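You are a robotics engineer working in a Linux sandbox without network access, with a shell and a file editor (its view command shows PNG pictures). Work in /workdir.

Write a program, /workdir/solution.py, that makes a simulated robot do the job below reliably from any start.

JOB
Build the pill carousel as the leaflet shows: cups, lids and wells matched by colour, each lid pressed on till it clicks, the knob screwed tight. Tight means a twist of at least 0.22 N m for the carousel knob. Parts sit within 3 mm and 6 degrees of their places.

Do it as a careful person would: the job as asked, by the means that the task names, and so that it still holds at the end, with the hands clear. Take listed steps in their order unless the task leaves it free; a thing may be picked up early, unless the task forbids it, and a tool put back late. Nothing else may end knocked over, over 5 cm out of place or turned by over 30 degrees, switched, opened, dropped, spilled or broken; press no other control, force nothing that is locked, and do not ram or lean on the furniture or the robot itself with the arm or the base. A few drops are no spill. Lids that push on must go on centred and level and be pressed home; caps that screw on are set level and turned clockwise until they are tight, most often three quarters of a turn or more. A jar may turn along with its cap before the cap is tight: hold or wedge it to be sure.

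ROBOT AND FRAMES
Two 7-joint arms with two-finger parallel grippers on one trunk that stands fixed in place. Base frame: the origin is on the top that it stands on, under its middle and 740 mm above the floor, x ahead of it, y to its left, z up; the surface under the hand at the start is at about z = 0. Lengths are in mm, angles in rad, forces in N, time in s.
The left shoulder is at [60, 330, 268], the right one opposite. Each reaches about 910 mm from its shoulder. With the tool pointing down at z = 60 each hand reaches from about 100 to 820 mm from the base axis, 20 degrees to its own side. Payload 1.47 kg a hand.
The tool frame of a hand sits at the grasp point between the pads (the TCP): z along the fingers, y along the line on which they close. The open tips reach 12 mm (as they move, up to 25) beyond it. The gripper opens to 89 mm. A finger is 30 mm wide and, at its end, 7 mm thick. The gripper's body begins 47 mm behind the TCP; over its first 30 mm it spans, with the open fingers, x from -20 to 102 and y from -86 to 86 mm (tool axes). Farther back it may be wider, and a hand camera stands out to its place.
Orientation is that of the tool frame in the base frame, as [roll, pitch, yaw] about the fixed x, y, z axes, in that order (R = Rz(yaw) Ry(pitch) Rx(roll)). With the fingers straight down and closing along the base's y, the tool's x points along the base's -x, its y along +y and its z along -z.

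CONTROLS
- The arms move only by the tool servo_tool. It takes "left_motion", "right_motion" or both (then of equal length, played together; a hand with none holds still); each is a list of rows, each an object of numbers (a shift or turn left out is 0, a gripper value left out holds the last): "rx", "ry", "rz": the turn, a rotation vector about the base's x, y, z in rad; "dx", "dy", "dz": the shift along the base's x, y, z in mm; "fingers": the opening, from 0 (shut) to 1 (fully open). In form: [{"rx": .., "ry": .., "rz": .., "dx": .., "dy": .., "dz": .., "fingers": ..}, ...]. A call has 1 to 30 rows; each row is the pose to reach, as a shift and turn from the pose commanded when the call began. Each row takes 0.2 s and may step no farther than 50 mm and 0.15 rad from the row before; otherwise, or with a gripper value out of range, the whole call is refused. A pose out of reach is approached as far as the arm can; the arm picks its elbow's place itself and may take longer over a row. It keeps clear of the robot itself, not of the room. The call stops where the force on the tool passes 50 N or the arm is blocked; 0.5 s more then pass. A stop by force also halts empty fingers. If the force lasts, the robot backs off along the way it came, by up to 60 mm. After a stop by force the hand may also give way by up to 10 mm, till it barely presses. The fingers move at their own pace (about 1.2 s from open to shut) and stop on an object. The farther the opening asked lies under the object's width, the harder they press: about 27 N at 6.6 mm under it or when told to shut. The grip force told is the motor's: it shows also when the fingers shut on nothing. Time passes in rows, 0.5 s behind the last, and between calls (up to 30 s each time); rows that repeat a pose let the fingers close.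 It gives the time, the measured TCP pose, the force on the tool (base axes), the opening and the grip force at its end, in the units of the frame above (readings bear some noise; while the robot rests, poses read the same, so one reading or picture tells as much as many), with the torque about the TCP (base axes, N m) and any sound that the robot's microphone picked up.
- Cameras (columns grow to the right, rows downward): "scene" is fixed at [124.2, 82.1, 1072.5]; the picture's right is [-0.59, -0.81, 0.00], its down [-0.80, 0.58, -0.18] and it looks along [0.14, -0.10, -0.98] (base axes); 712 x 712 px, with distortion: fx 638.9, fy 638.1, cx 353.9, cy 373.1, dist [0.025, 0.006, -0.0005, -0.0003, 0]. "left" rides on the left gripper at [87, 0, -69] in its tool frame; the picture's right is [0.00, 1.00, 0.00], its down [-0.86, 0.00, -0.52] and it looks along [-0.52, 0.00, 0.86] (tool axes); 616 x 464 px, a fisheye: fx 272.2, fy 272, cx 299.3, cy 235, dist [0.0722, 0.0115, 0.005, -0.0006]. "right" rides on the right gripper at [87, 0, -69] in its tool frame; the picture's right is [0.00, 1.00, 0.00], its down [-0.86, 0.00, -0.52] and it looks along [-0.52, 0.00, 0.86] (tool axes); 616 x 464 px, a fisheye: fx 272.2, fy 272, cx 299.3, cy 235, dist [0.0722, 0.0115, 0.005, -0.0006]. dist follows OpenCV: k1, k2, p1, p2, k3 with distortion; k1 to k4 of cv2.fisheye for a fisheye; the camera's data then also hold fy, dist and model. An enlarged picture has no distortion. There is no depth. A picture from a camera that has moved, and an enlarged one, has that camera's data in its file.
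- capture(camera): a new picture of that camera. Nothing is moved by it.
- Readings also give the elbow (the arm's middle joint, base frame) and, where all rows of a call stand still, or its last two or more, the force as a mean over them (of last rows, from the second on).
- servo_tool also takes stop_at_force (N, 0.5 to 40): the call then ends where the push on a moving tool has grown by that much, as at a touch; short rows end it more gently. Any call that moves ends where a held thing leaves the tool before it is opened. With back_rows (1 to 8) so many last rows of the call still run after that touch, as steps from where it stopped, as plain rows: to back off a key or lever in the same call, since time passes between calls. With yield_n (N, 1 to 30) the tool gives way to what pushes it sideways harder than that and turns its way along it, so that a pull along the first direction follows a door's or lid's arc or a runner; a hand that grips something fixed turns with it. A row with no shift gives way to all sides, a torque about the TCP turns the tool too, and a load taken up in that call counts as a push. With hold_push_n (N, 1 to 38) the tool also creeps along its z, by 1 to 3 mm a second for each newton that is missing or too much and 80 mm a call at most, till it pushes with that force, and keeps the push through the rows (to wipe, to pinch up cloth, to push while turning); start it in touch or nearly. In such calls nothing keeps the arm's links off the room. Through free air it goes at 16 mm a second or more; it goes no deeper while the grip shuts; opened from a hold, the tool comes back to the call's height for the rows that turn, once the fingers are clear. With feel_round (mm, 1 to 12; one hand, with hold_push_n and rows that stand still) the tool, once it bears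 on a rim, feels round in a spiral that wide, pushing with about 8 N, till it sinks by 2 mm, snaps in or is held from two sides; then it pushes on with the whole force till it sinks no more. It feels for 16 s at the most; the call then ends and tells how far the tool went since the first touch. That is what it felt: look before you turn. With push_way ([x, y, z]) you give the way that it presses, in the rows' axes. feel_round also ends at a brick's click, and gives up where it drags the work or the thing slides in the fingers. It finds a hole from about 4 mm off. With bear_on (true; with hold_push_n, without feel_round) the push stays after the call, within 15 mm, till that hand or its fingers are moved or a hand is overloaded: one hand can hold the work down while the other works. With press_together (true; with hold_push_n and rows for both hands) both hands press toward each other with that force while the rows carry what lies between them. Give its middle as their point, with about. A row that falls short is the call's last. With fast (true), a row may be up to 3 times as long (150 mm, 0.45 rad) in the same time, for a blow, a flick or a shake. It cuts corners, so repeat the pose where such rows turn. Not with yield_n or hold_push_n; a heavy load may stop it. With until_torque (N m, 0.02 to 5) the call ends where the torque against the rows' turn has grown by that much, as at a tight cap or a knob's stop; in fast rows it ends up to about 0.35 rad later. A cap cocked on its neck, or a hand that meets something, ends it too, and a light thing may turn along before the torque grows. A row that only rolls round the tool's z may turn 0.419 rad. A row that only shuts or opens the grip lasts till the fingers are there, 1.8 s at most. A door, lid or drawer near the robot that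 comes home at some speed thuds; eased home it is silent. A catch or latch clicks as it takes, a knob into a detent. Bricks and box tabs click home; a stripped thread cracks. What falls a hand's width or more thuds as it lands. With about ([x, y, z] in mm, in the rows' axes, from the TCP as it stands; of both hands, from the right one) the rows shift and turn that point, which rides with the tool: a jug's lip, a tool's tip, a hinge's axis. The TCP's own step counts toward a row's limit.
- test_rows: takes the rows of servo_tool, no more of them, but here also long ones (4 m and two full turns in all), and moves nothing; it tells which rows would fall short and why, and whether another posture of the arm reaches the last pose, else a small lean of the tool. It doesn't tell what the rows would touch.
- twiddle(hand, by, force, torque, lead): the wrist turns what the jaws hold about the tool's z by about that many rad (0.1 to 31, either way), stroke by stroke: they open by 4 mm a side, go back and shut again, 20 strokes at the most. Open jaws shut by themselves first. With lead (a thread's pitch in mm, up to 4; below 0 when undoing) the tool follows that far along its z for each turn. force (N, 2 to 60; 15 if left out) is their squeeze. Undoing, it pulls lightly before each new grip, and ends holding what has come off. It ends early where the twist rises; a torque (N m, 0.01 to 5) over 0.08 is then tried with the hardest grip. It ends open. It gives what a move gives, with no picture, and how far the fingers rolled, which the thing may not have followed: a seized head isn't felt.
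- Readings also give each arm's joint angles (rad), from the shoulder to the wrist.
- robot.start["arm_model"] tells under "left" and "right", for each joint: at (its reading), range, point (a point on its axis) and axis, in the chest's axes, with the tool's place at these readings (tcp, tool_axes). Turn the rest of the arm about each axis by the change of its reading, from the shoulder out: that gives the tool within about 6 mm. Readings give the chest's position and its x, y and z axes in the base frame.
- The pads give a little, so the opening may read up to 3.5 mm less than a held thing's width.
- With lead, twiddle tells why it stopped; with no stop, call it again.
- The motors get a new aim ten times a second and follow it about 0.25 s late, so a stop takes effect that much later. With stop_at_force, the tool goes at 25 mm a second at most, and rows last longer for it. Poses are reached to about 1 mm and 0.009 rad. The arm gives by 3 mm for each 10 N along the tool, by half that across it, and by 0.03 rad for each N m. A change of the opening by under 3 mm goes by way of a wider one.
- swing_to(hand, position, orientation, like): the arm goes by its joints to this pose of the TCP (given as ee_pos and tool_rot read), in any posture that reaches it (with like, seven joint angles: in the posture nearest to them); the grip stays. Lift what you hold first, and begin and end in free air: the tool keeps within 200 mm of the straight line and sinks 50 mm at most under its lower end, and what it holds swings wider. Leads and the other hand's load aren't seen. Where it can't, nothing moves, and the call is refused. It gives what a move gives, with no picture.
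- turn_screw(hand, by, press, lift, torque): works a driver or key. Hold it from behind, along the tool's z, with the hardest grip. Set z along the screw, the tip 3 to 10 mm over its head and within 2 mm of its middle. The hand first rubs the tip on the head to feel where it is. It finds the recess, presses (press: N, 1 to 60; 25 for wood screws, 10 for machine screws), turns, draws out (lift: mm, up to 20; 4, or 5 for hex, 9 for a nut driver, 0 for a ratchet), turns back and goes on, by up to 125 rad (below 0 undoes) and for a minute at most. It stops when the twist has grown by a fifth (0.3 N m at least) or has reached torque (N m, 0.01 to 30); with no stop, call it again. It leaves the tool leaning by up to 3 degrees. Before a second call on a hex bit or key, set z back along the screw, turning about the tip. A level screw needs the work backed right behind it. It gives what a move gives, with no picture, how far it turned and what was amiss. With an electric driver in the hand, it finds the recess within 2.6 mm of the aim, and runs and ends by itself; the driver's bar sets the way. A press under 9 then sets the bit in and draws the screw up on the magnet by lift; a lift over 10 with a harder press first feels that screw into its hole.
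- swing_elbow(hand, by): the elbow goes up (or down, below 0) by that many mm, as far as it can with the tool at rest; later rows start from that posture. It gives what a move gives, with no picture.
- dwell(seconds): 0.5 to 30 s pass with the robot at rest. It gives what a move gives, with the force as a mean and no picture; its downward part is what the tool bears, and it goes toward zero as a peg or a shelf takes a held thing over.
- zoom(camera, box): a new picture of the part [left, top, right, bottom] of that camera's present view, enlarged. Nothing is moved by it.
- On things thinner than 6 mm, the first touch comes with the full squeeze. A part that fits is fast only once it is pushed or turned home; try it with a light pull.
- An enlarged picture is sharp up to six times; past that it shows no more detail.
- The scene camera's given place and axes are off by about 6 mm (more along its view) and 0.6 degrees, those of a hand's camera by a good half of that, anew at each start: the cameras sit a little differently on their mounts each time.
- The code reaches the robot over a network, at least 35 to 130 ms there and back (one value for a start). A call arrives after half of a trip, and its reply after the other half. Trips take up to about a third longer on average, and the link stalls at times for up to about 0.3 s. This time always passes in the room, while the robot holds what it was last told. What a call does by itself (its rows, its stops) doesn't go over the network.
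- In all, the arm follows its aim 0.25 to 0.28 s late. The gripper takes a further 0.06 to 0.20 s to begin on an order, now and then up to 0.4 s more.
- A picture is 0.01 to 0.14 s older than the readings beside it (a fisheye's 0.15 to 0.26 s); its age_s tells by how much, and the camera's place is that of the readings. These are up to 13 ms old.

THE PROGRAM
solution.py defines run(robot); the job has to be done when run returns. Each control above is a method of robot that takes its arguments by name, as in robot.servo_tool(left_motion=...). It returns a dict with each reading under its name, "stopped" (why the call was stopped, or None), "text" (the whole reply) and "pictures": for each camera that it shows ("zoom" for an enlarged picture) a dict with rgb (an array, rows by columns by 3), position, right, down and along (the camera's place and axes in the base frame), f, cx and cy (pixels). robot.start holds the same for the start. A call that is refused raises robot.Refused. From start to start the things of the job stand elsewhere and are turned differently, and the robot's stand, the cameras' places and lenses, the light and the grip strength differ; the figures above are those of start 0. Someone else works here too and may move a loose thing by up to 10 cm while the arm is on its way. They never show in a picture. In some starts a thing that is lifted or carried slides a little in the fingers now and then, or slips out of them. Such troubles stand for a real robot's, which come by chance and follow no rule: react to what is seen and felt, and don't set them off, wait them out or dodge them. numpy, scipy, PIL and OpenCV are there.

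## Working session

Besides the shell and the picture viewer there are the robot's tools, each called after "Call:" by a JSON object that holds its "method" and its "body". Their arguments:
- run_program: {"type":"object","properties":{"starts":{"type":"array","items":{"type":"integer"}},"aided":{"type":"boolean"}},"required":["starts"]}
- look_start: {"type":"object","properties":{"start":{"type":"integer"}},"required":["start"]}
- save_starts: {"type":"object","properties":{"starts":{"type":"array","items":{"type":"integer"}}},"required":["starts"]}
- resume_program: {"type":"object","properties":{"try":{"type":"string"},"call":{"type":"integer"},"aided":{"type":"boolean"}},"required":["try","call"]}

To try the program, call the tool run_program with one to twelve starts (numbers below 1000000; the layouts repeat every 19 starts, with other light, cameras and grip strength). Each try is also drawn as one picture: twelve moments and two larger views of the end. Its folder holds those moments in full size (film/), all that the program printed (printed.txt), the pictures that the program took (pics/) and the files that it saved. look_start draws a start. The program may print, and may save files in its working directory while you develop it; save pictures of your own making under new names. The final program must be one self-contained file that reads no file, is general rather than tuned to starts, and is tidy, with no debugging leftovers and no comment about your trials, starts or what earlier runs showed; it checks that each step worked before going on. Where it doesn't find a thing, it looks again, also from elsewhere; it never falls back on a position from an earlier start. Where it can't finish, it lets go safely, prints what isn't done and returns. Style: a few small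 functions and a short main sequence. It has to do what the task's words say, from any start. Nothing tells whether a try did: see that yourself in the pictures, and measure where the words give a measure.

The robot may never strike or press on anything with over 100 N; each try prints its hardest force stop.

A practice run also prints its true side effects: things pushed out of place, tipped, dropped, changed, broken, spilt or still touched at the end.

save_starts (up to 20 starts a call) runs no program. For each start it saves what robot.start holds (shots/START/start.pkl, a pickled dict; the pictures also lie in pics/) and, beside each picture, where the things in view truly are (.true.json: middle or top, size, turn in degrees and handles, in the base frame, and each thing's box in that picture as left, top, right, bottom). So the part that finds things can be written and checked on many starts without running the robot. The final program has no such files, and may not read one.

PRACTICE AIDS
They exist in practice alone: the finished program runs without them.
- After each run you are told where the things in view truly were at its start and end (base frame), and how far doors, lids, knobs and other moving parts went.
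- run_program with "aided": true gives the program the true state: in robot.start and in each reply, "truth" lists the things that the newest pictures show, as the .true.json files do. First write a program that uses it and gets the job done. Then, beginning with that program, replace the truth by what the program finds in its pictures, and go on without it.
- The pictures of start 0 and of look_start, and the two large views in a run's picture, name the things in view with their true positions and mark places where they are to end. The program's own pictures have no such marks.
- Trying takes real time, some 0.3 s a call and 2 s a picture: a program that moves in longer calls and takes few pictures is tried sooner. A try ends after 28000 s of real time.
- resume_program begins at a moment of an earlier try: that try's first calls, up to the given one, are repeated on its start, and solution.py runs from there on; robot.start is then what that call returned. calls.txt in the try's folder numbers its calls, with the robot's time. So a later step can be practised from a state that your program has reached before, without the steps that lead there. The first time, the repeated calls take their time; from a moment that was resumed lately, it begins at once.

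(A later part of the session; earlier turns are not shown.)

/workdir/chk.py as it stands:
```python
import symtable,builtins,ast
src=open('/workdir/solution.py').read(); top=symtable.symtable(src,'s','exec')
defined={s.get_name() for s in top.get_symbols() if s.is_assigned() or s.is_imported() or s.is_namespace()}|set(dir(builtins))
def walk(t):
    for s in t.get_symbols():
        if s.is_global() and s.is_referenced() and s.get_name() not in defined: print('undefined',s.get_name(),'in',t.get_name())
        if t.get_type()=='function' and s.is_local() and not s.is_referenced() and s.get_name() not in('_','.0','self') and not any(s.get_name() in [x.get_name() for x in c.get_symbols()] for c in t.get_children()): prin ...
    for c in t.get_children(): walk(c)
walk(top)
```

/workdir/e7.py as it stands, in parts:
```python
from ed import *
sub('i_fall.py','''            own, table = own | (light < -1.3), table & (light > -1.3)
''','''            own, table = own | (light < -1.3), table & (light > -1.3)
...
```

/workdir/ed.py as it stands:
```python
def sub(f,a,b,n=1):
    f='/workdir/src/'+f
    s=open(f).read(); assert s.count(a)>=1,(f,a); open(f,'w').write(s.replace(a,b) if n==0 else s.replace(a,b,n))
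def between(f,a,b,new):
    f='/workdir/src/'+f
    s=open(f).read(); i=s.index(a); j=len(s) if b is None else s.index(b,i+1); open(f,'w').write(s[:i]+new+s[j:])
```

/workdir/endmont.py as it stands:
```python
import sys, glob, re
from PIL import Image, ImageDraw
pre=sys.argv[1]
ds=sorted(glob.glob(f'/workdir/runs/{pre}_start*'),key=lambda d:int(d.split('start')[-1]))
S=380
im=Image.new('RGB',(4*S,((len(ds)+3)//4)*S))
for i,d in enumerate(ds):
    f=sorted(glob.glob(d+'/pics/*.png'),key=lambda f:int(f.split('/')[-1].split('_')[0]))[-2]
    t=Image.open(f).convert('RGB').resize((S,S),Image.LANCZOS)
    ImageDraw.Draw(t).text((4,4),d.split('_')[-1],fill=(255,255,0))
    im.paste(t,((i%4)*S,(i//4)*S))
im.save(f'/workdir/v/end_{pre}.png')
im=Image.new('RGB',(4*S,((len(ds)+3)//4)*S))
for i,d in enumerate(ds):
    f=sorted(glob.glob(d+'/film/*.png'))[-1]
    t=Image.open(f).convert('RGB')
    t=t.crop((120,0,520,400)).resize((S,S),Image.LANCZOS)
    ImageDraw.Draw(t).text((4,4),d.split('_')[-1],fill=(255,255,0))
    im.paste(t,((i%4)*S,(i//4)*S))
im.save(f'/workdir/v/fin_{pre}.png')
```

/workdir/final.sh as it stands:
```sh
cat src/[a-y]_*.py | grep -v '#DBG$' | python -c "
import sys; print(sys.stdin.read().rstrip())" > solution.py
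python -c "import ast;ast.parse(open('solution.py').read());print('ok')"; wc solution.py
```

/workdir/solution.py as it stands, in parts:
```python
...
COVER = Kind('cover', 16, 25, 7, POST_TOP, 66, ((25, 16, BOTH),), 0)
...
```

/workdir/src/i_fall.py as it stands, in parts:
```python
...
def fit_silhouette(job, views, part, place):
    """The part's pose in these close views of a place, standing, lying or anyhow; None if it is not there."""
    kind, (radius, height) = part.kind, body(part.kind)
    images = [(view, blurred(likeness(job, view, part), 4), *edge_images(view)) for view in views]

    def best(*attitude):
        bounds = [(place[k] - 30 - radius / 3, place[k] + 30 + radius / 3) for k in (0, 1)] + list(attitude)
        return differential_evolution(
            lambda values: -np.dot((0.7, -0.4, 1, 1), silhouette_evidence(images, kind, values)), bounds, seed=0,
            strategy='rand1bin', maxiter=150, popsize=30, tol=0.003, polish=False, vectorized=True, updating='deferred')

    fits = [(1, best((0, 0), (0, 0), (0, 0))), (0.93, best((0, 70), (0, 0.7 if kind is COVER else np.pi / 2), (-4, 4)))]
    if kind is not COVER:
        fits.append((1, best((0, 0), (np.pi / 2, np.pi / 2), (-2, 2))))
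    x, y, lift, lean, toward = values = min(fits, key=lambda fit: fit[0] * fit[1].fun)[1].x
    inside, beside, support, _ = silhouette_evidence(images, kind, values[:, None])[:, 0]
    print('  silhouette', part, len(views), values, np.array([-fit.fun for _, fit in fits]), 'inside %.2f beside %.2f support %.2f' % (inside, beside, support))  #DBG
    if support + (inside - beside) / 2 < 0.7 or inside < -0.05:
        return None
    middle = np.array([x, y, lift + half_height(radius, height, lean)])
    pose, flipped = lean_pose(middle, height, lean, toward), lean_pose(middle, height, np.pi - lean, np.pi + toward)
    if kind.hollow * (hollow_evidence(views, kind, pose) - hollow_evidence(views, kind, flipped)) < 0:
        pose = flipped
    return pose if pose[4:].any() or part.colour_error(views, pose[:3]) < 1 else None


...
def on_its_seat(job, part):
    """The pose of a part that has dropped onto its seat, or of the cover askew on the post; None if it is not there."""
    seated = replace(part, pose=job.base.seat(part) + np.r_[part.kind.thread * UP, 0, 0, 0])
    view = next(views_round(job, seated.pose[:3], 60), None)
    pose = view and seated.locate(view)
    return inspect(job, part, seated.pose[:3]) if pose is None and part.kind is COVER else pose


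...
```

```bash
cd /workdir; python - <<'EOF'
from ed import *
sub('i_fall.py','''    if support + (inside - beside) / 2 < 0.7 or inside < -0.05:''','''    if support + (inside - beside) / 2 < (0.55 if kind is COVER else 0.7) or inside < -0.05:''')
sub('i_fall.py','''    """The pose of a part that has dropped onto its seat, or of the cover askew on the post; None if it is not there."""''','''    """The pose of a part that has dropped onto its seat, or of the cover if it hangs on the post; else None."""''')
EOF
rm runs/058_start131/views.pkl; sh final.sh; python chk.py | grep -v "unused local"; awk 'length>120' solution.py; grep -n "DBG\|pickle\|open(" solution.py; cp -r src old/src14; cp solution.py old/solution_final14.py; diff old/solution_final13.py solution.py
```

```text
ok
 1546 10303 78244 solution.py
741c741
<         """Goes to a pose with the fingers down, if it is clear; tells whether it did."""
---
>         """Goes to a pose with the fingers down, if it is clear and ahead of the robot; tells whether it did."""
743c743
<         return q is not None and self.clearance(q) > 5 and self.arrives(q)
---
>         return position[0] > 0 and q is not None and self.clearance(q) > 5 and self.arrives(q)
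1066c1066
<     """Raises the hands; what one still holds is set down on the table."""
---
>     """Raises and opens the hands; what one still holds is set down on the table."""
1072a1073,1074
>         if hand.gap < 30:   # shut fingers hide the middle of the pictures
>             hand.move(gap=50, pause=4)
1192a1195,1196
>         if part.kind is COVER:   # the table's tint may show through it
>             own |= (nearest == len(COLOURS)) & (light > -0.6)
1292c1296
<     if support + (inside - beside) / 2 < 0.7 or inside < -0.05:
---
>     if support + (inside - beside) / 2 < (0.55 if kind is COVER else 0.7) or inside < -0.05:
1313c1317
<     """The pose of a part that has dropped onto its seat; None if it is not there."""
---
>     """The pose of a part that has dropped onto its seat, or of the cover if it hangs on the post; else None."""
1316c1320,1321
<     return view and seated.locate(view)
---
>     pose = view and seated.locate(view)
>     return inspect(job, part, seated.pose[:3]) if pose is None and part.kind is COVER else pose
```

Call:
{"method": "run_program", "body": {"starts": [127,129,133,134,135,137,155,139,142,147]}}

```text
start 127: the program ran to its end; ended at 1073 s after 470 calls; force stops 0; side effects: none; picture: runs/059_start127/film.png
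truly, at the start (base frame, mm): carousel base middle [342.0, -78.0, 50.0], turned -93.0 degrees; red pill cup middle [271.0, 280.0, 21.0], turned 58.0 degrees; orange pill cup middle [428.0, 237.0, 21.0], turned 86.0 degrees; yellow pill cup middle [301.0, 113.0, 21.0], turned -98.0 degrees; green pill cup middle [537.0, 265.0, 21.0], turned -48.0 degrees; blue pill cup middle [396.0, 162.0, 21.0], turned 3.0 degrees; purple pill cup middle [215.0, 93.0, 21.0], turned 136.0 degrees; pink pill cup middle [369.0, 273.0, 21.0], turned -166.0 degrees; grey pill cup middle [272.0, 213.0, 21.0], turned -140.0 degrees; spacer sleeve middle [456.0, 146.0, 26.0], turned -165.0 degrees; carousel cover middle [625.0, 129.0, 13.0], turned -92.0 degrees; red cup lid middle [382.0, -231.0, 7.0], turned -84.0 degrees; orange cup lid middle [388.0, -479.0, 7.0], turned 4.0 degrees; yellow cup lid middle [469.0, -269.0, 7.0], turned -133.0 degrees; green cup lid middle [201.0, -229.0, 7.0], turned -93.0 degrees; blue cup lid middle [360.0, -396.0, 7.0], turned 80.0 degrees
truly, at the end (base frame, mm): carousel base middle [342.0, -78.0, 50.0], turned -94.0 degrees; red pill cup middle [275.0, -74.0, 35.0], turned 28.0 degrees; orange pill cup middle [298.0, -27.0, 35.0], turned 115.0 degrees; yellow pill cup middle [347.0, -10.0, 35.0], turned -89.0 degrees; green pill cup middle [393.0, -33.0, 35.0], turned -112.0 degrees; blue pill cup middle [410.0, -83.0, 35.0], turned -76.0 degrees; purple pill cup middle [387.0, -130.0, 35.0], turned -146.0 degrees; pink pill cup middle [338.0, -146.0, 35.0], turned 173.0 degrees; grey pill cup middle [291.0, -123.0, 35.0], turned -179.0 degrees; spacer sleeve middle [342.0, -78.0, 40.0], turned -176.0 degrees; carousel cover middle [342.0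, -79.0, 78.0], turned 154.0 degrees; red cup lid middle [275.0, -74.0, 53.0], turned -35.0 degrees; orange cup lid middle [298.0, -27.0, 53.0], turned 71.0 degrees; yellow cup lid middle [347.0, -10.0, 53.0], turned -164.0 degrees; green cup lid middle [393.0, -33.0, 53.0], turned -94.0 degrees; blue cup lid middle [410.0, -83.0, 53.0], turned 169.0 degrees
An attempt at the grey lid failed, as the grey lid is not in the fingers.

start 129: the program ran to its end; ended at 1094 s after 466 calls; force stops 0; side effects: none; picture: runs/059_start129/film.png
truly, at the start (base frame, mm): carousel base middle [338.0, 27.0, 50.0], turned -90.0 degrees; red pill cup middle [185.0, 303.0, 21.0], turned -67.0 degrees; orange pill cup middle [403.0, 239.0, 21.0], turned 98.0 degrees; yellow pill cup middle [279.0, 171.0, 21.0], turned -108.0 degrees; green pill cup middle [353.0, 320.0, 21.0], turned -86.0 degrees; blue pill cup middle [347.0, 196.0, 21.0], turned -81.0 degrees; purple pill cup middle [145.0, 95.0, 21.0], turned -72.0 degrees; pink pill cup middle [366.0, 398.0, 21.0], turned -118.0 degrees; grey pill cup middle [157.0, 208.0, 21.0], turned -21.0 degrees; spacer sleeve middle [478.0, 82.0, 26.0], turned -119.0 degrees; carousel cover middle [612.0, 299.0, 13.0], turned -169.0 degrees; red cup lid middle [366.0, -144.0, 7.0], turned -100.0 degrees; orange cup lid middle [225.0, -226.0, 7.0], turned -87.0 degrees; yellow cup lid middle [468.0, -219.0, 7.0], turned -52.0 degrees; green cup lid middle [149.0, -95.0, 7.0], turned -172.0 degrees; blue cup lid middle [271.0, -371.0, 7.0], turned 169.0 degrees
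truly, at the end (base frame, mm): carousel base middle [337.0, 28.0, 50.0], turned -90.0 degrees; red pill cup middle [269.0, 27.0, 35.0], turned -166.0 degrees; orange pill cup middle [289.0, 76.0, 35.0], turned 138.0 degrees; yellow pill cup middle [337.0, 96.0, 35.0], turned -88.0 degrees; green pill cup middle [385.0, 77.0, 35.0], turned -105.0 degrees; blue pill cup middle [406.0, 28.0, 35.0], turned -131.0 degrees; purple pill cup middle [385.0, -20.0, 35.0], turned 19.0 degrees; pink pill cup middle [338.0, -39.0, 35.0], turned -147.0 degrees; grey pill cup middle [290.0, -20.0, 35.0], turned -30.0 degrees; spacer sleeve middle [337.0, 28.0, 40.0], turned -109.0 degrees; carousel cover middle [337.0, 28.0, 78.0], turned 157.0 degrees; red cup lid middle [269.0, 27.0, 53.0], turned -119.0 degrees; orange cup lid middle [289.0, 76.0, 53.0], turned 13.0 degrees; yellow cup lid middle [337.0, 96.0, 53.0], turned -1.0 degrees; green cup lid middle [385.0, 77.0, 53.0], turned -132.0 degrees; blue cup lid middle [406.0, 28.0, 53.0], turned -100.0 degrees

start 133: the program ran to its end; ended at 1136 s after 505 calls; force stops 0; side effects: none; picture: runs/059_start133/film.png
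truly, at the start (base frame, mm): carousel base middle [345.0, -71.0, 50.0], turned -92.0 degrees; red pill cup middle [139.0, 234.0, 21.0], turned 34.0 degrees; orange pill cup middle [453.0, 241.0, 21.0], turned 56.0 degrees; yellow pill cup middle [427.0, 150.0, 21.0], turned -79.0 degrees; green pill cup middle [333.0, 305.0, 21.0], turned 80.0 degrees; blue pill cup middle [303.0, 86.0, 21.0], turned -69.0 degrees; purple pill cup middle [187.0, 19.0, 21.0], turned -49.0 degrees; pink pill cup middle [339.0, 230.0, 21.0], turned -120.0 degrees; grey pill cup middle [205.0, 177.0, 21.0], turned -68.0 degrees; spacer sleeve middle [426.0, 72.0, 26.0], turned -103.0 degrees; carousel cover middle [651.0, 213.0, 13.0], turned 114.0 degrees; red cup lid middle [321.0, -248.0, 7.0], turned -90.0 degrees; orange cup lid middle [259.0, -318.0, 7.0], turned 105.0 degrees; yellow cup lid middle [387.0, -228.0, 7.0], turned -67.0 degrees; green cup lid middle [226.0, -246.0, 7.0], turned -155.0 degrees; blue cup lid middle [271.0, -391.0, 7.0], turned 24.0 degrees
truly, at the end (base frame, mm): carousel base middle [345.0, -71.0, 50.0], turned -93.0 degrees; red pill cup middle [277.0, -68.0, 35.0], turned -36.0 degrees; orange pill cup middle [300.0, -21.0, 35.0], turned 85.0 degrees; yellow pill cup middle [348.0, -3.0, 35.0], turned -78.0 degrees; green pill cup middle [395.0, -26.0, 35.0], turned 20.0 degrees; blue pill cup middle [413.0, -74.0, 35.0], turned -130.0 degrees; purple pill cup middle [391.0, -122.0, 35.0], turned 39.0 degrees; pink pill cup middle [342.0, -139.0, 35.0], turned -131.0 degrees; grey pill cup middle [294.0, -117.0, 35.0], turned -139.0 degrees; spacer sleeve middle [345.0, -71.0, 40.0], turned -127.0 degrees; carousel cover middle [345.0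, -71.0, 78.0], turned 155.0 degrees; red cup lid middle [277.0, -68.0, 53.0], turned -32.0 degrees; orange cup lid middle [300.0, -21.0, 53.0], turned 144.0 degrees; yellow cup lid middle [348.0, -3.0, 53.0], turned -97.0 degrees; green cup lid middle [395.0, -26.0, 53.0], turned -126.0 degrees; blue cup lid middle [413.0, -74.0, 53.0], turned 123.0 degrees
An attempt at the orange lid failed, as the orange lid is not where it was.

start 134: the program ran to its end; ended at 1164 s after 516 calls; force stops 0; side effects: none; picture: runs/059_start134/film.png
truly, at the start (base frame, mm): carousel base middle [336.0, 14.0, 50.0], turned -91.0 degrees; red pill cup middle [314.0, 416.0, 21.0], turned 5.0 degrees; orange pill cup middle [453.0, 194.0, 21.0], turned -136.0 degrees; yellow pill cup middle [374.0, 183.0, 21.0], turned 102.0 degrees; green pill cup middle [433.0, 282.0, 21.0], turned -89.0 degrees; blue pill cup middle [287.0, 282.0, 21.0], turned 142.0 degrees; purple pill cup middle [165.0, 107.0, 21.0], turned -95.0 degrees; pink pill cup middle [354.0, 321.0, 21.0], turned 122.0 degrees; grey pill cup middle [196.0, 269.0, 21.0], turned -165.0 degrees; spacer sleeve middle [397.0, 402.0, 26.0], turned -17.0 degrees; carousel cover middle [622.0, 268.0, 13.0], turned 35.0 degrees; red cup lid middle [325.0, -151.0, 7.0], turned -101.0 degrees; orange cup lid middle [368.0, -362.0, 7.0], turned 45.0 degrees; yellow cup lid middle [473.0, -212.0, 7.0], turned -145.0 degrees; green cup lid middle [155.0, -43.0, 7.0], turned 98.0 degrees; blue cup lid middle [210.0, -296.0, 7.0], turned -84.0 degrees
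truly, at the end (base frame, mm): carousel base middle [335.0, 13.0, 50.0], turned -92.0 degrees; red pill cup middle [268.0, 16.0, 35.0], turned -106.0 degrees; orange pill cup middle [289.0, 63.0, 35.0], turned -98.0 degrees; yellow pill cup middle [338.0, 81.0, 35.0], turned 102.0 degrees; green pill cup middle [385.0, 60.0, 35.0], turned -149.0 degrees; blue pill cup middle [404.0, 11.0, 35.0], turned 40.0 degrees; purple pill cup middle [382.0, -36.0, 35.0], turned -15.0 degrees; pink pill cup middle [334.0, -55.0, 35.0], turned 102.0 degrees; grey pill cup middle [287.0, -33.0, 35.0], turned -176.0 degrees; spacer sleeve middle [336.0, 13.0, 40.0], turned -84.0 degrees; carousel cover middle [336.0, 14.0, 78.0], turned 157.0 degrees; red cup lid middle [268.0, 16.0, 53.0], turned -52.0 degrees; orange cup lid middle [289.0, 63.0, 53.0], turned 104.0 degrees; yellow cup lid middle [338.0, 81.0, 53.0], turned 2.0 degrees; green cup lid middle [385.0, 60.0, 53.0], turned 127.0 degrees; blue cup lid middle [404.0, 11.0, 53.0], turned -55.0 degrees
An attempt at the purple lid failed, as the purple lid is not in the fingers.
An attempt at the purple lid failed, as the purple lid is not where it was.
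An attempt at the white cover failed, as the white cover does not sit right.

start 135: the program ran to its end; ended at 1048 s after 455 calls; force stops 0; side effects: none; picture: runs/059_start135/film.png
truly, at the start (base frame, mm): carousel base middle [370.0, -20.0, 50.0], turned -90.0 degrees; red pill cup middle [158.0, 244.0, 21.0], turned 133.0 degrees; orange pill cup middle [483.0, 196.0, 21.0], turned -141.0 degrees; yellow pill cup middle [400.0, 128.0, 21.0], turned 123.0 degrees; green pill cup middle [308.0, 363.0, 21.0], turned 80.0 degrees; blue pill cup middle [411.0, 240.0, 21.0], turned -42.0 degrees; purple pill cup middle [324.0, 195.0, 21.0], turned 176.0 degrees; pink pill cup middle [464.0, 354.0, 21.0], turned 73.0 degrees; grey pill cup middle [230.0, 167.0, 21.0], turned -57.0 degrees; spacer sleeve middle [506.0, 260.0, 26.0], turned 151.0 degrees; carousel cover middle [645.0, 210.0, 13.0], turned -99.0 degrees; red cup lid middle [336.0, -190.0, 7.0], turned -96.0 degrees; orange cup lid middle [349.0, -365.0, 7.0], turned 72.0 degrees; yellow cup lid middle [477.0, -261.0, 7.0], turned -169.0 degrees; green cup lid middle [258.0, -231.0, 7.0], turned -84.0 degrees; blue cup lid middle [274.0, -415.0, 7.0], turned -53.0 degrees
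truly, at the end (base frame, mm): carousel base middle [368.0, -20.0, 50.0], turned -90.0 degrees; red pill cup middle [300.0, -19.0, 35.0], turned 63.0 degrees; orange pill cup middle [321.0, 28.0, 35.0], turned -122.0 degrees; yellow pill cup middle [369.0, 48.0, 35.0], turned 122.0 degrees; green pill cup middle [417.0, 27.0, 35.0], turned 49.0 degrees; blue pill cup middle [436.0, -20.0, 35.0], turned -103.0 degrees; purple pill cup middle [416.0, -68.0, 35.0], turned -135.0 degrees; pink pill cup middle [368.0, -87.0, 35.0], turned 133.0 degrees; grey pill cup middle [320.0, -67.0, 35.0], turned -87.0 degrees; spacer sleeve middle [368.0, -20.0, 40.0], turned 112.0 degrees; carousel cover middle [368.0, -20.0, 78.0], turned 157.0 degrees; red cup lid middle [300.0, -19.0, 53.0], turned -46.0 degrees; orange cup lid middle [321.0, 28.0, 53.0], turned 130.0 degrees; yellow cup lid middle [369.0, 48.0, 53.0], turned 150.0 degrees; green cup lid middle [417.0, 27.0, 53.0], turned -85.0 degrees; blue cup lid middle [436.0, -20.0, 53.0], turned 26.0 degrees

start 137: the program ran to its end; ended at 1122 s after 472 calls; force stops 0; side effects: none; picture: runs/059_start137/film.png
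truly, at the start (base frame, mm): carousel base middle [381.0, 36.0, 50.0], turned -91.0 degrees; red pill cup middle [147.0, 409.0, 21.0], turned 29.0 degrees; orange pill cup middle [462.0, 232.0, 21.0], turned 86.0 degrees; yellow pill cup middle [292.0, 194.0, 21.0], turned -107.0 degrees; green pill cup middle [403.0, 336.0, 21.0], turned -36.0 degrees; blue pill cup middle [387.0, 265.0, 21.0], turned -96.0 degrees; purple pill cup middle [226.0, 152.0, 21.0], turned -121.0 degrees; pink pill cup middle [305.0, 387.0, 21.0], turned -21.0 degrees; grey pill cup middle [185.0, 302.0, 21.0], turned -153.0 degrees; spacer sleeve middle [470.0, 421.0, 26.0], turned 118.0 degrees; carousel cover middle [641.0, 288.0, 13.0], turned 46.0 degrees; red cup lid middle [356.0, -127.0, 7.0], turned -122.0 degrees; orange cup lid middle [334.0, -319.0, 7.0], turned 117.0 degrees; yellow cup lid middle [450.0, -197.0, 7.0], turned -103.0 degrees; green cup lid middle [162.0, -49.0, 7.0], turned -167.0 degrees; blue cup lid middle [189.0, -351.0, 7.0], turned 149.0 degrees
truly, at the end (base frame, mm): carousel base middle [381.0, 37.0, 50.0], turned -91.0 degrees; red pill cup middle [313.0, 38.0, 35.0], turned -131.0 degrees; orange pill cup middle [333.0, 86.0, 35.0], turned 116.0 degrees; yellow pill cup middle [382.0, 104.0, 35.0], turned -97.0 degrees; green pill cup middle [430.0, 84.0, 35.0], turned -56.0 degrees; blue pill cup middle [449.0, 36.0, 35.0], turned 177.0 degrees; purple pill cup middle [429.0, -11.0, 35.0], turned -50.0 degrees; pink pill cup middle [380.0, -32.0, 35.0], turned -51.0 degrees; grey pill cup middle [333.0, -11.0, 35.0], turned 153.0 degrees; spacer sleeve middle [382.0, 37.0, 40.0], turned 138.0 degrees; carousel cover middle [381.0,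 36.0, 78.0], turned 156.0 degrees; red cup lid middle [313.0, 38.0, 53.0], turned -72.0 degrees; orange cup lid middle [333.0, 86.0, 53.0], turned 163.0 degrees; yellow cup lid middle [382.0, 104.0, 53.0], turned -62.0 degrees; green cup lid middle [430.0, 84.0, 53.0], turned -126.0 degrees; blue cup lid middle [449.0, 36.0, 53.0], turned -134.0 degrees

start 155: the program ran to its end; ended at 1333 s after 597 calls; force stops 0; side effects: none; picture: runs/059_start155/film.png
truly, at the start (base frame, mm): carousel base middle [360.0, -63.0, 50.0], turned -88.0 degrees; red pill cup middle [238.0, 236.0, 21.0], turned -1.0 degrees; orange pill cup middle [441.0, 118.0, 21.0], turned -146.0 degrees; yellow pill cup middle [352.0, 91.0, 21.0], turned 137.0 degrees; green pill cup middle [453.0, 267.0, 21.0], turned -168.0 degrees; blue pill cup middle [331.0, 152.0, 21.0], turned -70.0 degrees; purple pill cup middle [173.0, -28.0, 21.0], turned -82.0 degrees; pink pill cup middle [413.0, 189.0, 21.0], turned 17.0 degrees; grey pill cup middle [240.0, 112.0, 21.0], turned -171.0 degrees; spacer sleeve middle [99.0, 45.0, 26.0], turned 3.0 degrees; carousel cover middle [643.0, 156.0, 13.0], turned 44.0 degrees; red cup lid middle [312.0, -210.0, 7.0], turned -86.0 degrees; orange cup lid middle [377.0, -388.0, 7.0], turned -79.0 degrees; yellow cup lid middle [516.0, -240.0, 7.0], turned -93.0 degrees; green cup lid middle [187.0, -171.0, 7.0], turned 54.0 degrees; blue cup lid middle [118.0, -439.0, 7.0], turned -44.0 degrees
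truly, at the end (base frame, mm): carousel base middle [358.0, -62.0, 50.0], turned -88.0 degrees; red pill cup middle [291.0, -63.0, 35.0], turned -51.0 degrees; orange pill cup middle [309.0, -15.0, 35.0], turned 84.0 degrees; yellow pill cup middle [357.0, 6.0, 35.0], turned 156.0 degrees; green pill cup middle [405.0, -13.0, 35.0], turned -179.0 degrees; blue pill cup middle [427.0, -60.0, 35.0], turned -111.0 degrees; purple pill cup middle [409.0, -108.0, 35.0], turned -155.0 degrees; pink pill cup middle [361.0, -130.0, 35.0], turned 17.0 degrees; grey pill cup middle [312.0, -111.0, 35.0], turned 169.0 degrees; spacer sleeve middle [359.0, -62.0, 40.0], turned -169.0 degrees; carousel cover middle [359.0, -61.0, 78.0], turned 159.0 degrees; red cup lid middle [291.0, -63.0, 53.0], turned -34.0 degrees; orange cup lid middle [309.0, -15.0, 53.0], turned -29.0 degrees; yellow cup lid middle [357.0, 6.0, 53.0], turned -79.0 degrees; green cup lid middle [405.0, -13.0, 53.0], turned 23.0 degrees; blue cup lid middle [427.0, -60.0, 53.0], turned 115.0 degrees
An attempt at the purple cup failed, as the purple cup has slid in the fingers.
An attempt at the purple lid failed, as the purple lid has slid in the fingers.
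An attempt at the purple lid failed, as the purple lid is not where it was.
An attempt at the white sleeve failed, as the white sleeve is not in the fingers.
An attempt at the white sleeve failed, as the white sleeve is not in the fingers.
An attempt at the black knob failed, as the black knob has slid in the fingers.

start 139: the program ran to its end; ended at 1147 s after 488 calls; force stops 0; side effects: none; picture: runs/059_start139/film.png
truly, at the start (base frame, mm): carousel base middle [376.0, 31.0, 50.0], turned -91.0 degrees; red pill cup middle [239.0, 291.0, 21.0], turned 132.0 degrees; orange pill cup middle [436.0, 234.0, 21.0], turned -132.0 degrees; yellow pill cup middle [366.0, 186.0, 21.0], turned -85.0 degrees; green pill cup middle [426.0, 297.0, 21.0], turned -4.0 degrees; blue pill cup middle [357.0, 270.0, 21.0], turned -73.0 degrees; purple pill cup middle [285.0, 196.0, 21.0], turned -91.0 degrees; pink pill cup middle [268.0, 375.0, 21.0], turned -73.0 degrees; grey pill cup middle [196.0, 163.0, 21.0], turned 105.0 degrees; spacer sleeve middle [212.0, 46.0, 26.0], turned 13.0 degrees; carousel cover middle [623.0, 262.0, 13.0], turned -63.0 degrees; red cup lid middle [353.0, -134.0, 7.0], turned -82.0 degrees; orange cup lid middle [349.0, -287.0, 7.0], turned -103.0 degrees; yellow cup lid middle [489.0, -197.0, 7.0], turned -101.0 degrees; green cup lid middle [154.0, -67.0, 7.0], turned -165.0 degrees; blue cup lid middle [273.0, -331.0, 7.0], turned -71.0 degrees
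truly, at the end (base frame, mm): carousel base middle [372.0, 33.0, 50.0], turned -90.0 degrees; red pill cup middle [305.0, 33.0, 35.0], turned 144.0 degrees; orange pill cup middle [325.0, 81.0, 35.0], turned -100.0 degrees; yellow pill cup middle [373.0, 101.0, 35.0], turned -84.0 degrees; green pill cup middle [421.0, 81.0, 35.0], turned -42.0 degrees; blue pill cup middle [441.0, 32.0, 35.0], turned 177.0 degrees; purple pill cup middle [420.0, -15.0, 35.0], turned -39.0 degrees; pink pill cup middle [373.0, -35.0, 35.0], turned -111.0 degrees; grey pill cup middle [324.0, -15.0, 35.0], turned 136.0 degrees; spacer sleeve middle [372.0, 33.0, 40.0], turned 34.0 degrees; carousel cover middle [372.0, 33.0, 78.0], turned 157.0 degrees; red cup lid middle [305.0, 33.0, 53.0], turned -31.0 degrees; orange cup lid middle [325.0, 81.0, 53.0], turned -61.0 degrees; yellow cup lid middle [373.0, 101.0, 53.0], turned -60.0 degrees; green cup lid middle [421.0, 81.0, 53.0], turned -114.0 degrees; blue cup lid middle [441.0, 32.0, 53.0], turned -26.0 degrees
An attempt at the blue lid failed, as the blue lid is not in the fingers.
An attempt at the white cover failed, as the white cover has slid in the fingers.

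start 142: the program ran to its end; ended at 1137 s after 487 calls; force stops 0; side effects: none; picture: runs/059_start142/film.png
truly, at the start (base frame, mm): carousel base middle [341.0, -178.0, 50.0], turned -92.0 degrees; red pill cup middle [131.0, 78.0, 21.0], turned 33.0 degrees; orange pill cup middle [452.0, 26.0, 21.0], turned -10.0 degrees; yellow pill cup middle [320.0, 0.0, 21.0], turned -24.0 degrees; green pill cup middle [461.0, 129.0, 21.0], turned -95.0 degrees; blue pill cup middle [434.0, -32.0, 21.0], turned -80.0 degrees; purple pill cup middle [193.0, -92.0, 21.0], turned -151.0 degrees; pink pill cup middle [350.0, 164.0, 21.0], turned -137.0 degrees; grey pill cup middle [356.0, 85.0, 21.0], turned -40.0 degrees; spacer sleeve middle [531.0, -135.0, 26.0], turned -66.0 degrees; carousel cover middle [643.0, 73.0, 13.0], turned 21.0 degrees; red cup lid middle [337.0, -327.0, 7.0], turned -93.0 degrees; orange cup lid middle [231.0, -400.0, 7.0], turned -69.0 degrees; yellow cup lid middle [411.0, -423.0, 7.0], turned -128.0 degrees; green cup lid middle [275.0, -335.0, 7.0], turned -90.0 degrees; blue cup lid middle [136.0, -431.0, 7.0], turned 139.0 degrees
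truly, at the end (base frame, mm): carousel base middle [341.0, -179.0, 50.0], turned -92.0 degrees; red pill cup middle [273.0, -176.0, 35.0], turned 13.0 degrees; orange pill cup middle [295.0, -128.0, 35.0], turned -30.0 degrees; yellow pill cup middle [343.0, -110.0, 35.0], turned -96.0 degrees; green pill cup middle [391.0, -132.0, 35.0], turned -165.0 degrees; blue pill cup middle [409.0, -181.0, 35.0], turned -51.0 degrees; purple pill cup middle [388.0, -228.0, 35.0], turned 168.0 degrees; pink pill cup middle [339.0, -246.0, 35.0], turned 162.0 degrees; grey pill cup middle [291.0, -225.0, 35.0], turned 19.0 degrees; spacer sleeve middle [342.0, -178.0, 40.0], turned -78.0 degrees; carousel cover middle [341.0, -178.0, 78.0], turned 156.0 degrees; red cup lid middle [273.0, -176.0, 53.0], turned -77.0 degrees; orange cup lid middle [295.0, -128.0, 53.0], turned -19.0 degrees; yellow cup lid middle [343.0, -110.0, 53.0], turned -100.0 degrees; green cup lid middle [391.0, -132.0, 53.0], turned -131.0 degrees; blue cup lid middle [409.0, -181.0, 53.0], turned -91.0 degrees

start 147: the program ran to its end; ended at 1092 s after 475 calls; force stops 0; side effects: none; picture: runs/059_start147/film.png
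truly, at the start (base frame, mm): carousel base middle [274.0, 21.0, 50.0], turned -95.0 degrees; red pill cup middle [263.0, 407.0, 21.0], turned 93.0 degrees; orange pill cup middle [461.0, 232.0, 21.0], turned -92.0 degrees; yellow pill cup middle [433.0, 167.0, 21.0], turned -53.0 degrees; green pill cup middle [474.0, 314.0, 21.0], turned 105.0 degrees; blue pill cup middle [343.0, 199.0, 21.0], turned -63.0 degrees; purple pill cup middle [180.0, 187.0, 21.0], turned 90.0 degrees; pink pill cup middle [333.0, 286.0, 21.0], turned 62.0 degrees; grey pill cup middle [248.0, 181.0, 21.0], turned 148.0 degrees; spacer sleeve middle [396.0, 361.0, 26.0], turned 20.0 degrees; carousel cover middle [627.0, 234.0, 13.0], turned -77.0 degrees; red cup lid middle [381.0, -133.0, 7.0], turned -76.0 degrees; orange cup lid middle [314.0, -323.0, 7.0], turned 118.0 degrees; yellow cup lid middle [459.0, -220.0, 7.0], turned -148.0 degrees; green cup lid middle [254.0, -148.0, 7.0], turned -99.0 degrees; blue cup lid middle [221.0, -271.0, 7.0], turned -79.0 degrees
truly, at the end (base frame, mm): carousel base middle [273.0, 21.0, 50.0], turned -94.0 degrees; red pill cup middle [206.0, 26.0, 35.0], turned -45.0 degrees; orange pill cup middle [229.0, 73.0, 35.0], turned -61.0 degrees; yellow pill cup middle [278.0, 88.0, 35.0], turned -63.0 degrees; green pill cup middle [325.0, 66.0, 35.0], turned 76.0 degrees; blue pill cup middle [342.0, 17.0, 35.0], turned -113.0 degrees; purple pill cup middle [318.0, -30.0, 35.0], turned 162.0 degrees; pink pill cup middle [269.0, -47.0, 35.0], turned 43.0 degrees; grey pill cup middle [223.0, -23.0, 35.0], turned 118.0 degrees; spacer sleeve middle [273.0, 21.0, 40.0], turned -38.0 degrees; carousel cover middle [273.0, 21.0, 78.0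], turned 155.0 degrees; red cup lid middle [206.0, 26.0, 53.0], turned -45.0 degrees; orange cup lid middle [229.0, 73.0, 53.0], turned 119.0 degrees; yellow cup lid middle [278.0, 88.0, 53.0], turned -28.0 degrees; green cup lid middle [325.0, 66.0, 53.0], turned -58.0 degrees; blue cup lid middle [342.0, 17.0, 53.0], turned -79.0 degrees
An attempt at the white cover failed, as the white cover has slid in the fingers.
```

```bash
cd /workdir; cmp solution.py old/solution_final14.py && echo same; python endmont.py 059; grep -c twiddle runs/059_start*/calls.txt; wc -l solution.py; python -c "import ast;ast.parse(open('solution.py').read());print('ok')"
```

```text
same
runs/059_start127/calls.txt:4
runs/059_start129/calls.txt:4
runs/059_start133/calls.txt:4
runs/059_start134/calls.txt:4
runs/059_start135/calls.txt:4
runs/059_start137/calls.txt:4
runs/059_start139/calls.txt:4
runs/059_start142/calls.txt:4
runs/059_start147/calls.txt:4
runs/059_start155/calls.txt:4
1546 solution.py
ok
```

View /workdir/v/end_059.png

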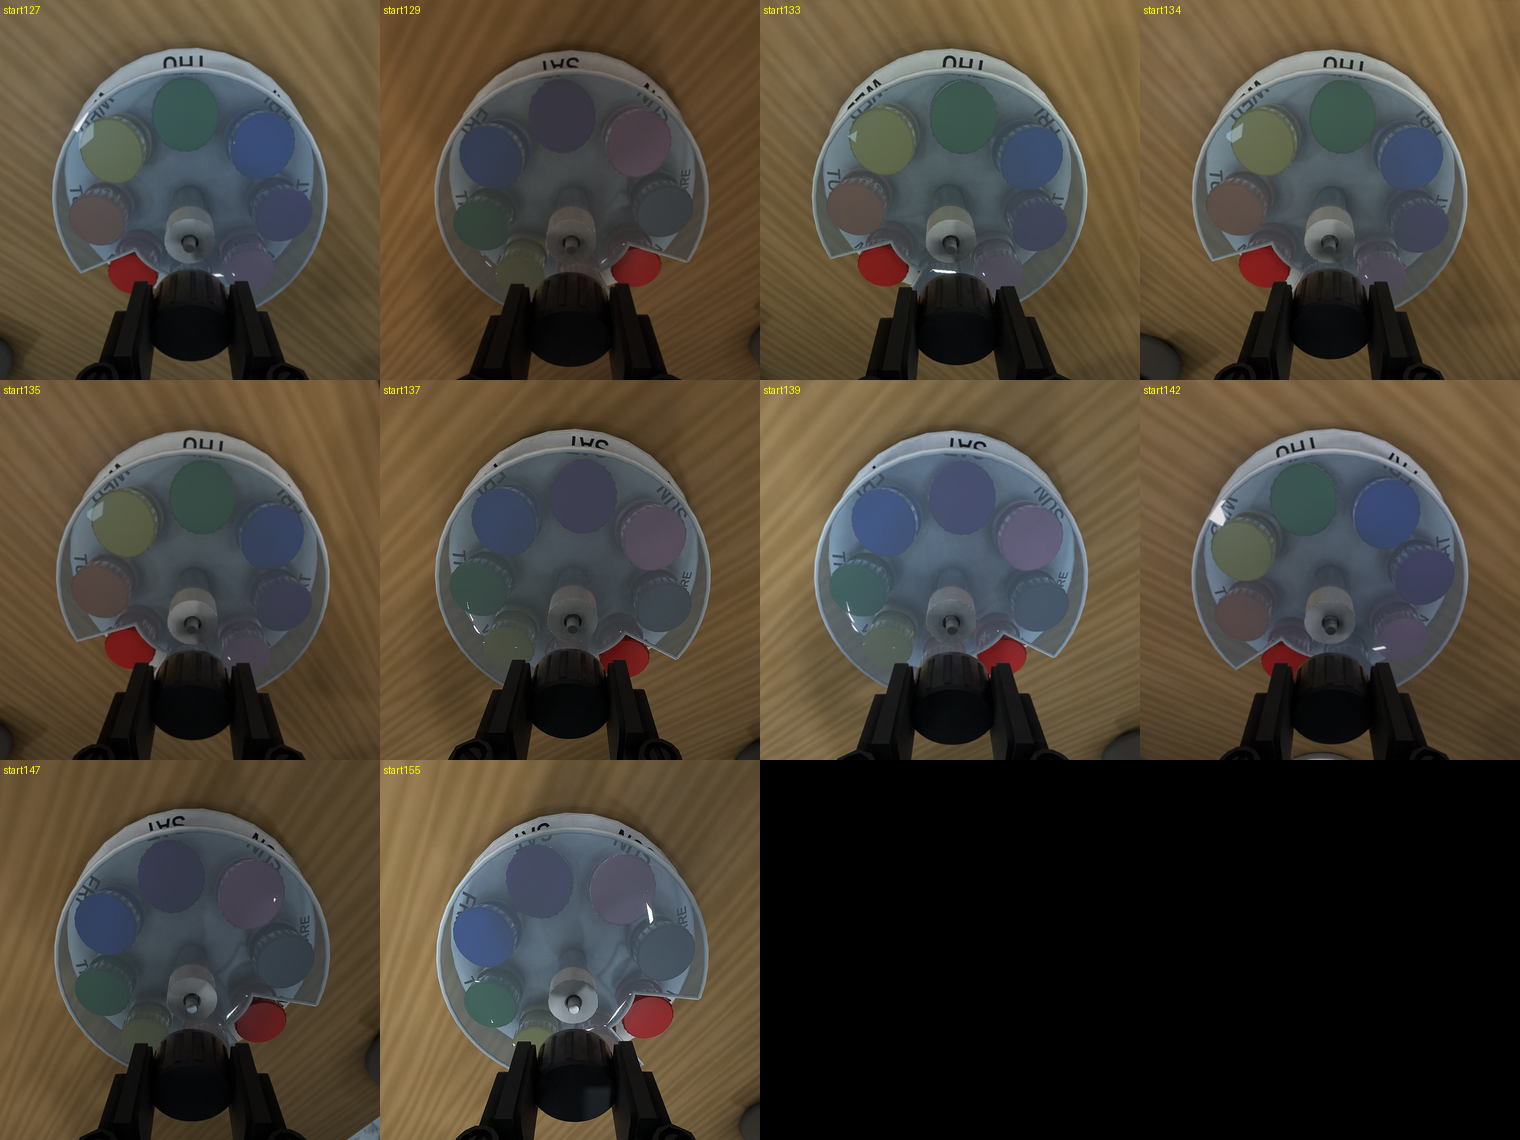

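View /workdir/v/fin_059.png

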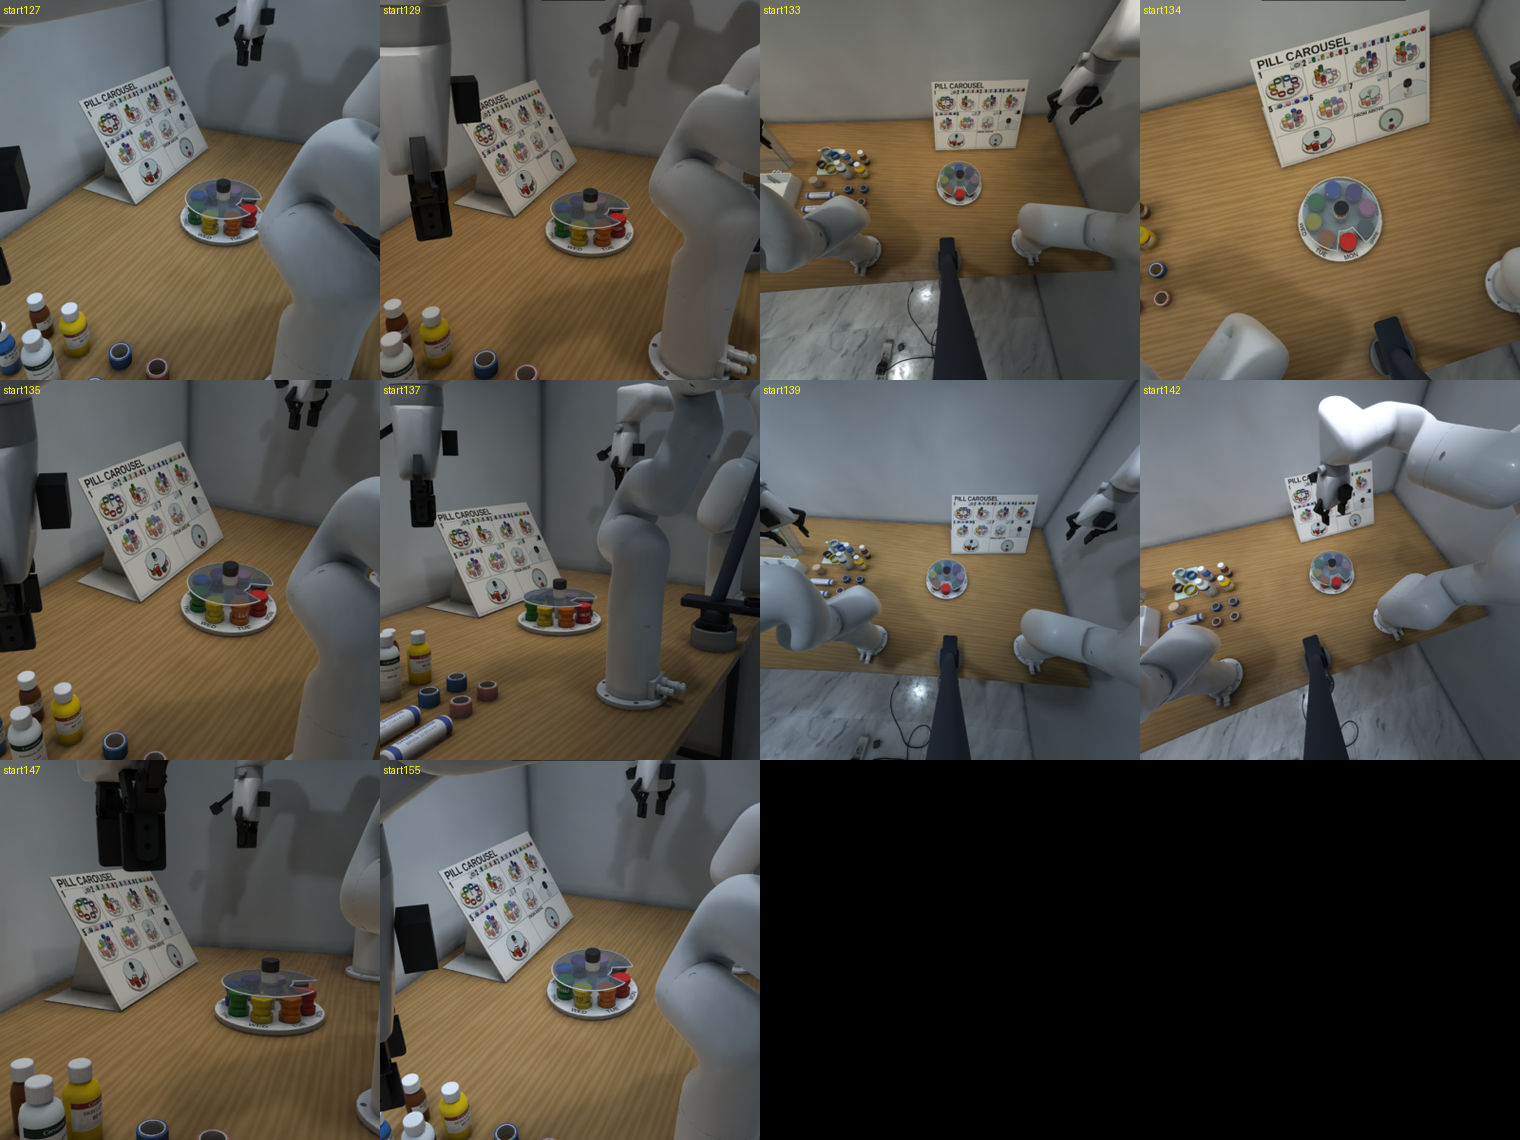

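```bash
cd /workdir; for d in runs/059_start*; do echo "== $d"; cat $d/printed.txt | cut -c1-160; done; ls runs/059_start127; tail -25 runs/059_start127/calls.txt | cut -c1-260
```

```text
== runs/059_start127
An attempt at the grey lid failed, as the grey lid is not in the fingers.
== runs/059_start129
== runs/059_start133
An attempt at the orange lid failed, as the orange lid is not where it was.
== runs/059_start134
An attempt at the purple lid failed, as the purple lid is not in the fingers.
An attempt at the purple lid failed, as the purple lid is not where it was.
An attempt at the white cover failed, as the white cover does not sit right.
== runs/059_start135
== runs/059_start137
== runs/059_start139
An attempt at the blue lid failed, as the blue lid is not in the fingers.
An attempt at the white cover failed, as the white cover has slid in the fingers.
== runs/059_start142
== runs/059_start147
An attempt at the white cover failed, as the white cover has slid in the fingers.
== runs/059_start155
An attempt at the purple cup failed, as the purple cup has slid in the fingers.
An attempt at the purple lid failed, as the purple lid has slid in the fingers.
An attempt at the purple lid failed, as the purple lid is not where it was.
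An attempt at the white sleeve failed, as the white sleeve is not in the fingers.
An attempt at the white sleeve failed, as the white sleeve is not in the fingers.
An attempt at the black knob failed, as the black knob has slid in the fingers.
calls.txt
film
film.png
pics
printed.txt
solution.py
446 855.3 s servo_tool
447 856.9 s servo_tool
448 859.1 s servo_tool
449 861.4 s swing_to
450 862.5 s dwell
451 862.6 s zoom
452 862.9 s zoom
453 864.0 s servo_tool
454 866.5 s servo_tool
455 868.4 s servo_tool
456 872.5 s swing_to
457 873.9 s servo_tool
458 878.5 s servo_tool
459 879.7 s servo_tool
460 882.1 s servo_tool
461 947.0 s twiddle
462 1011.5 s twiddle
463 1046.9 s twiddle
464 1059.3 s twiddle
465 1061.3 s servo_tool
466 1065.3 s swing_to
467 1066.9 s servo_tool
468 1068.1 s servo_tool
469 1070.5 s servo_tool
470 1072.9 s swing_to
```

```bash
cd /workdir; grep -n "twiddle\|until_torque\|TIGHT" solution.py; sed -n "$(grep -n 'def tighten' solution.py | head -1 | cut -d: -f1),+45p" solution.py; sed -n "$(grep -n '^def run' solution.py | cut -d: -f1),\$p" solution.py; grep -n "open(\|truth\|imwrite\|pickle" solution.py
```

```text
1452:def twiddle(hand, angle, torque):
1457:        reply = hand.job.call('twiddle', hand=hand.name, by=by, force=20, torque=torque, lead=way * PITCH)
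1473:        rolled, reached = twiddle(hand, 1.35 * turns, 0.3)
1475:            twiddle(hand, -rolled - 6, 1)
1479:        twiddle(hand, 0.5, 0.42)
def run(robot):
    job = Job(robot)
    try:
        survey(job)
        for part in job.parts:
            fit(job, part)
    except Trouble as trouble:
        print(f'Stopped, as {trouble}. Not fitted:', ', '.join(map(str, job.loose)))
    finally:
        stand_clear(job)sed: -e expression #1, char 1: unknown command: ','
```

```bash
cd /workdir; sed -n 1450,1495p solution.py; for d in runs/059_start*; do cmp $d/solution.py solution.py && echo "$d same file"; done
```

```text
def twiddle(hand, angle, torque):
    """Screws the knob by up to this angle; gives how far the fingers rolled and whether the torque was reached."""
    rolled, way = 0, np.sign(angle)
    for _ in range(8):
        by = way * min(abs(angle) - rolled, 31)
        reply = hand.job.call('twiddle', hand=hand.name, by=by, force=20, torque=torque, lead=way * PITCH)
        hand.commanded = hand.position, hand.axes
        rolled += abs(reply['fingers rolled'])
        if reply['stopped'] or rolled > abs(angle) - 0.3:
            break
    return rolled, 'torque asked' in str(reply['stopped'])


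def screw_tight(job, hand):
    """Turns the knob down the post till it is tight, while the other hand keeps the base from turning."""
    knob, turns = hand.held, 2 * np.pi * KNOB.thread / PITCH
    rest, hand.rest, away = hand.rest, hand.joints, None   # this hand stays while the other comes and goes
    try:
        with suppress(Trouble):
            away = hold_base(job, hand.other)
        hand.held = None
        rolled, reached = twiddle(hand, 1.35 * turns, 0.3)
        if not reached or rolled < 0.7 * turns:
            twiddle(hand, -rolled - 6, 1)
            hand.move(gap=0)
            hand.held = knob
            raise Trouble(f'{knob} does not run down its thread')
        twiddle(hand, 0.5, 0.42)
    finally:
        hand.rest = hand.joints
        if away is not None:
            hand.other.move(away, step=20)
        with suppress(Trouble):
            hand.other.retire()
        hand.rest = rest


# ---------------------------------------------------------------- the whole job

GIVE_UP = 10   # failures with one part


def attempt(job, part):
    """Brings a part to its seat, by way of a free spot if one grip does not do."""
runs/059_start127 same file
runs/059_start129 same file
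runs/059_start133 same file
runs/059_start134 same file
runs/059_start135 same file
runs/059_start137 same file
runs/059_start139 same file
runs/059_start142 same file
runs/059_start147 same file
runs/059_start155 same file
```

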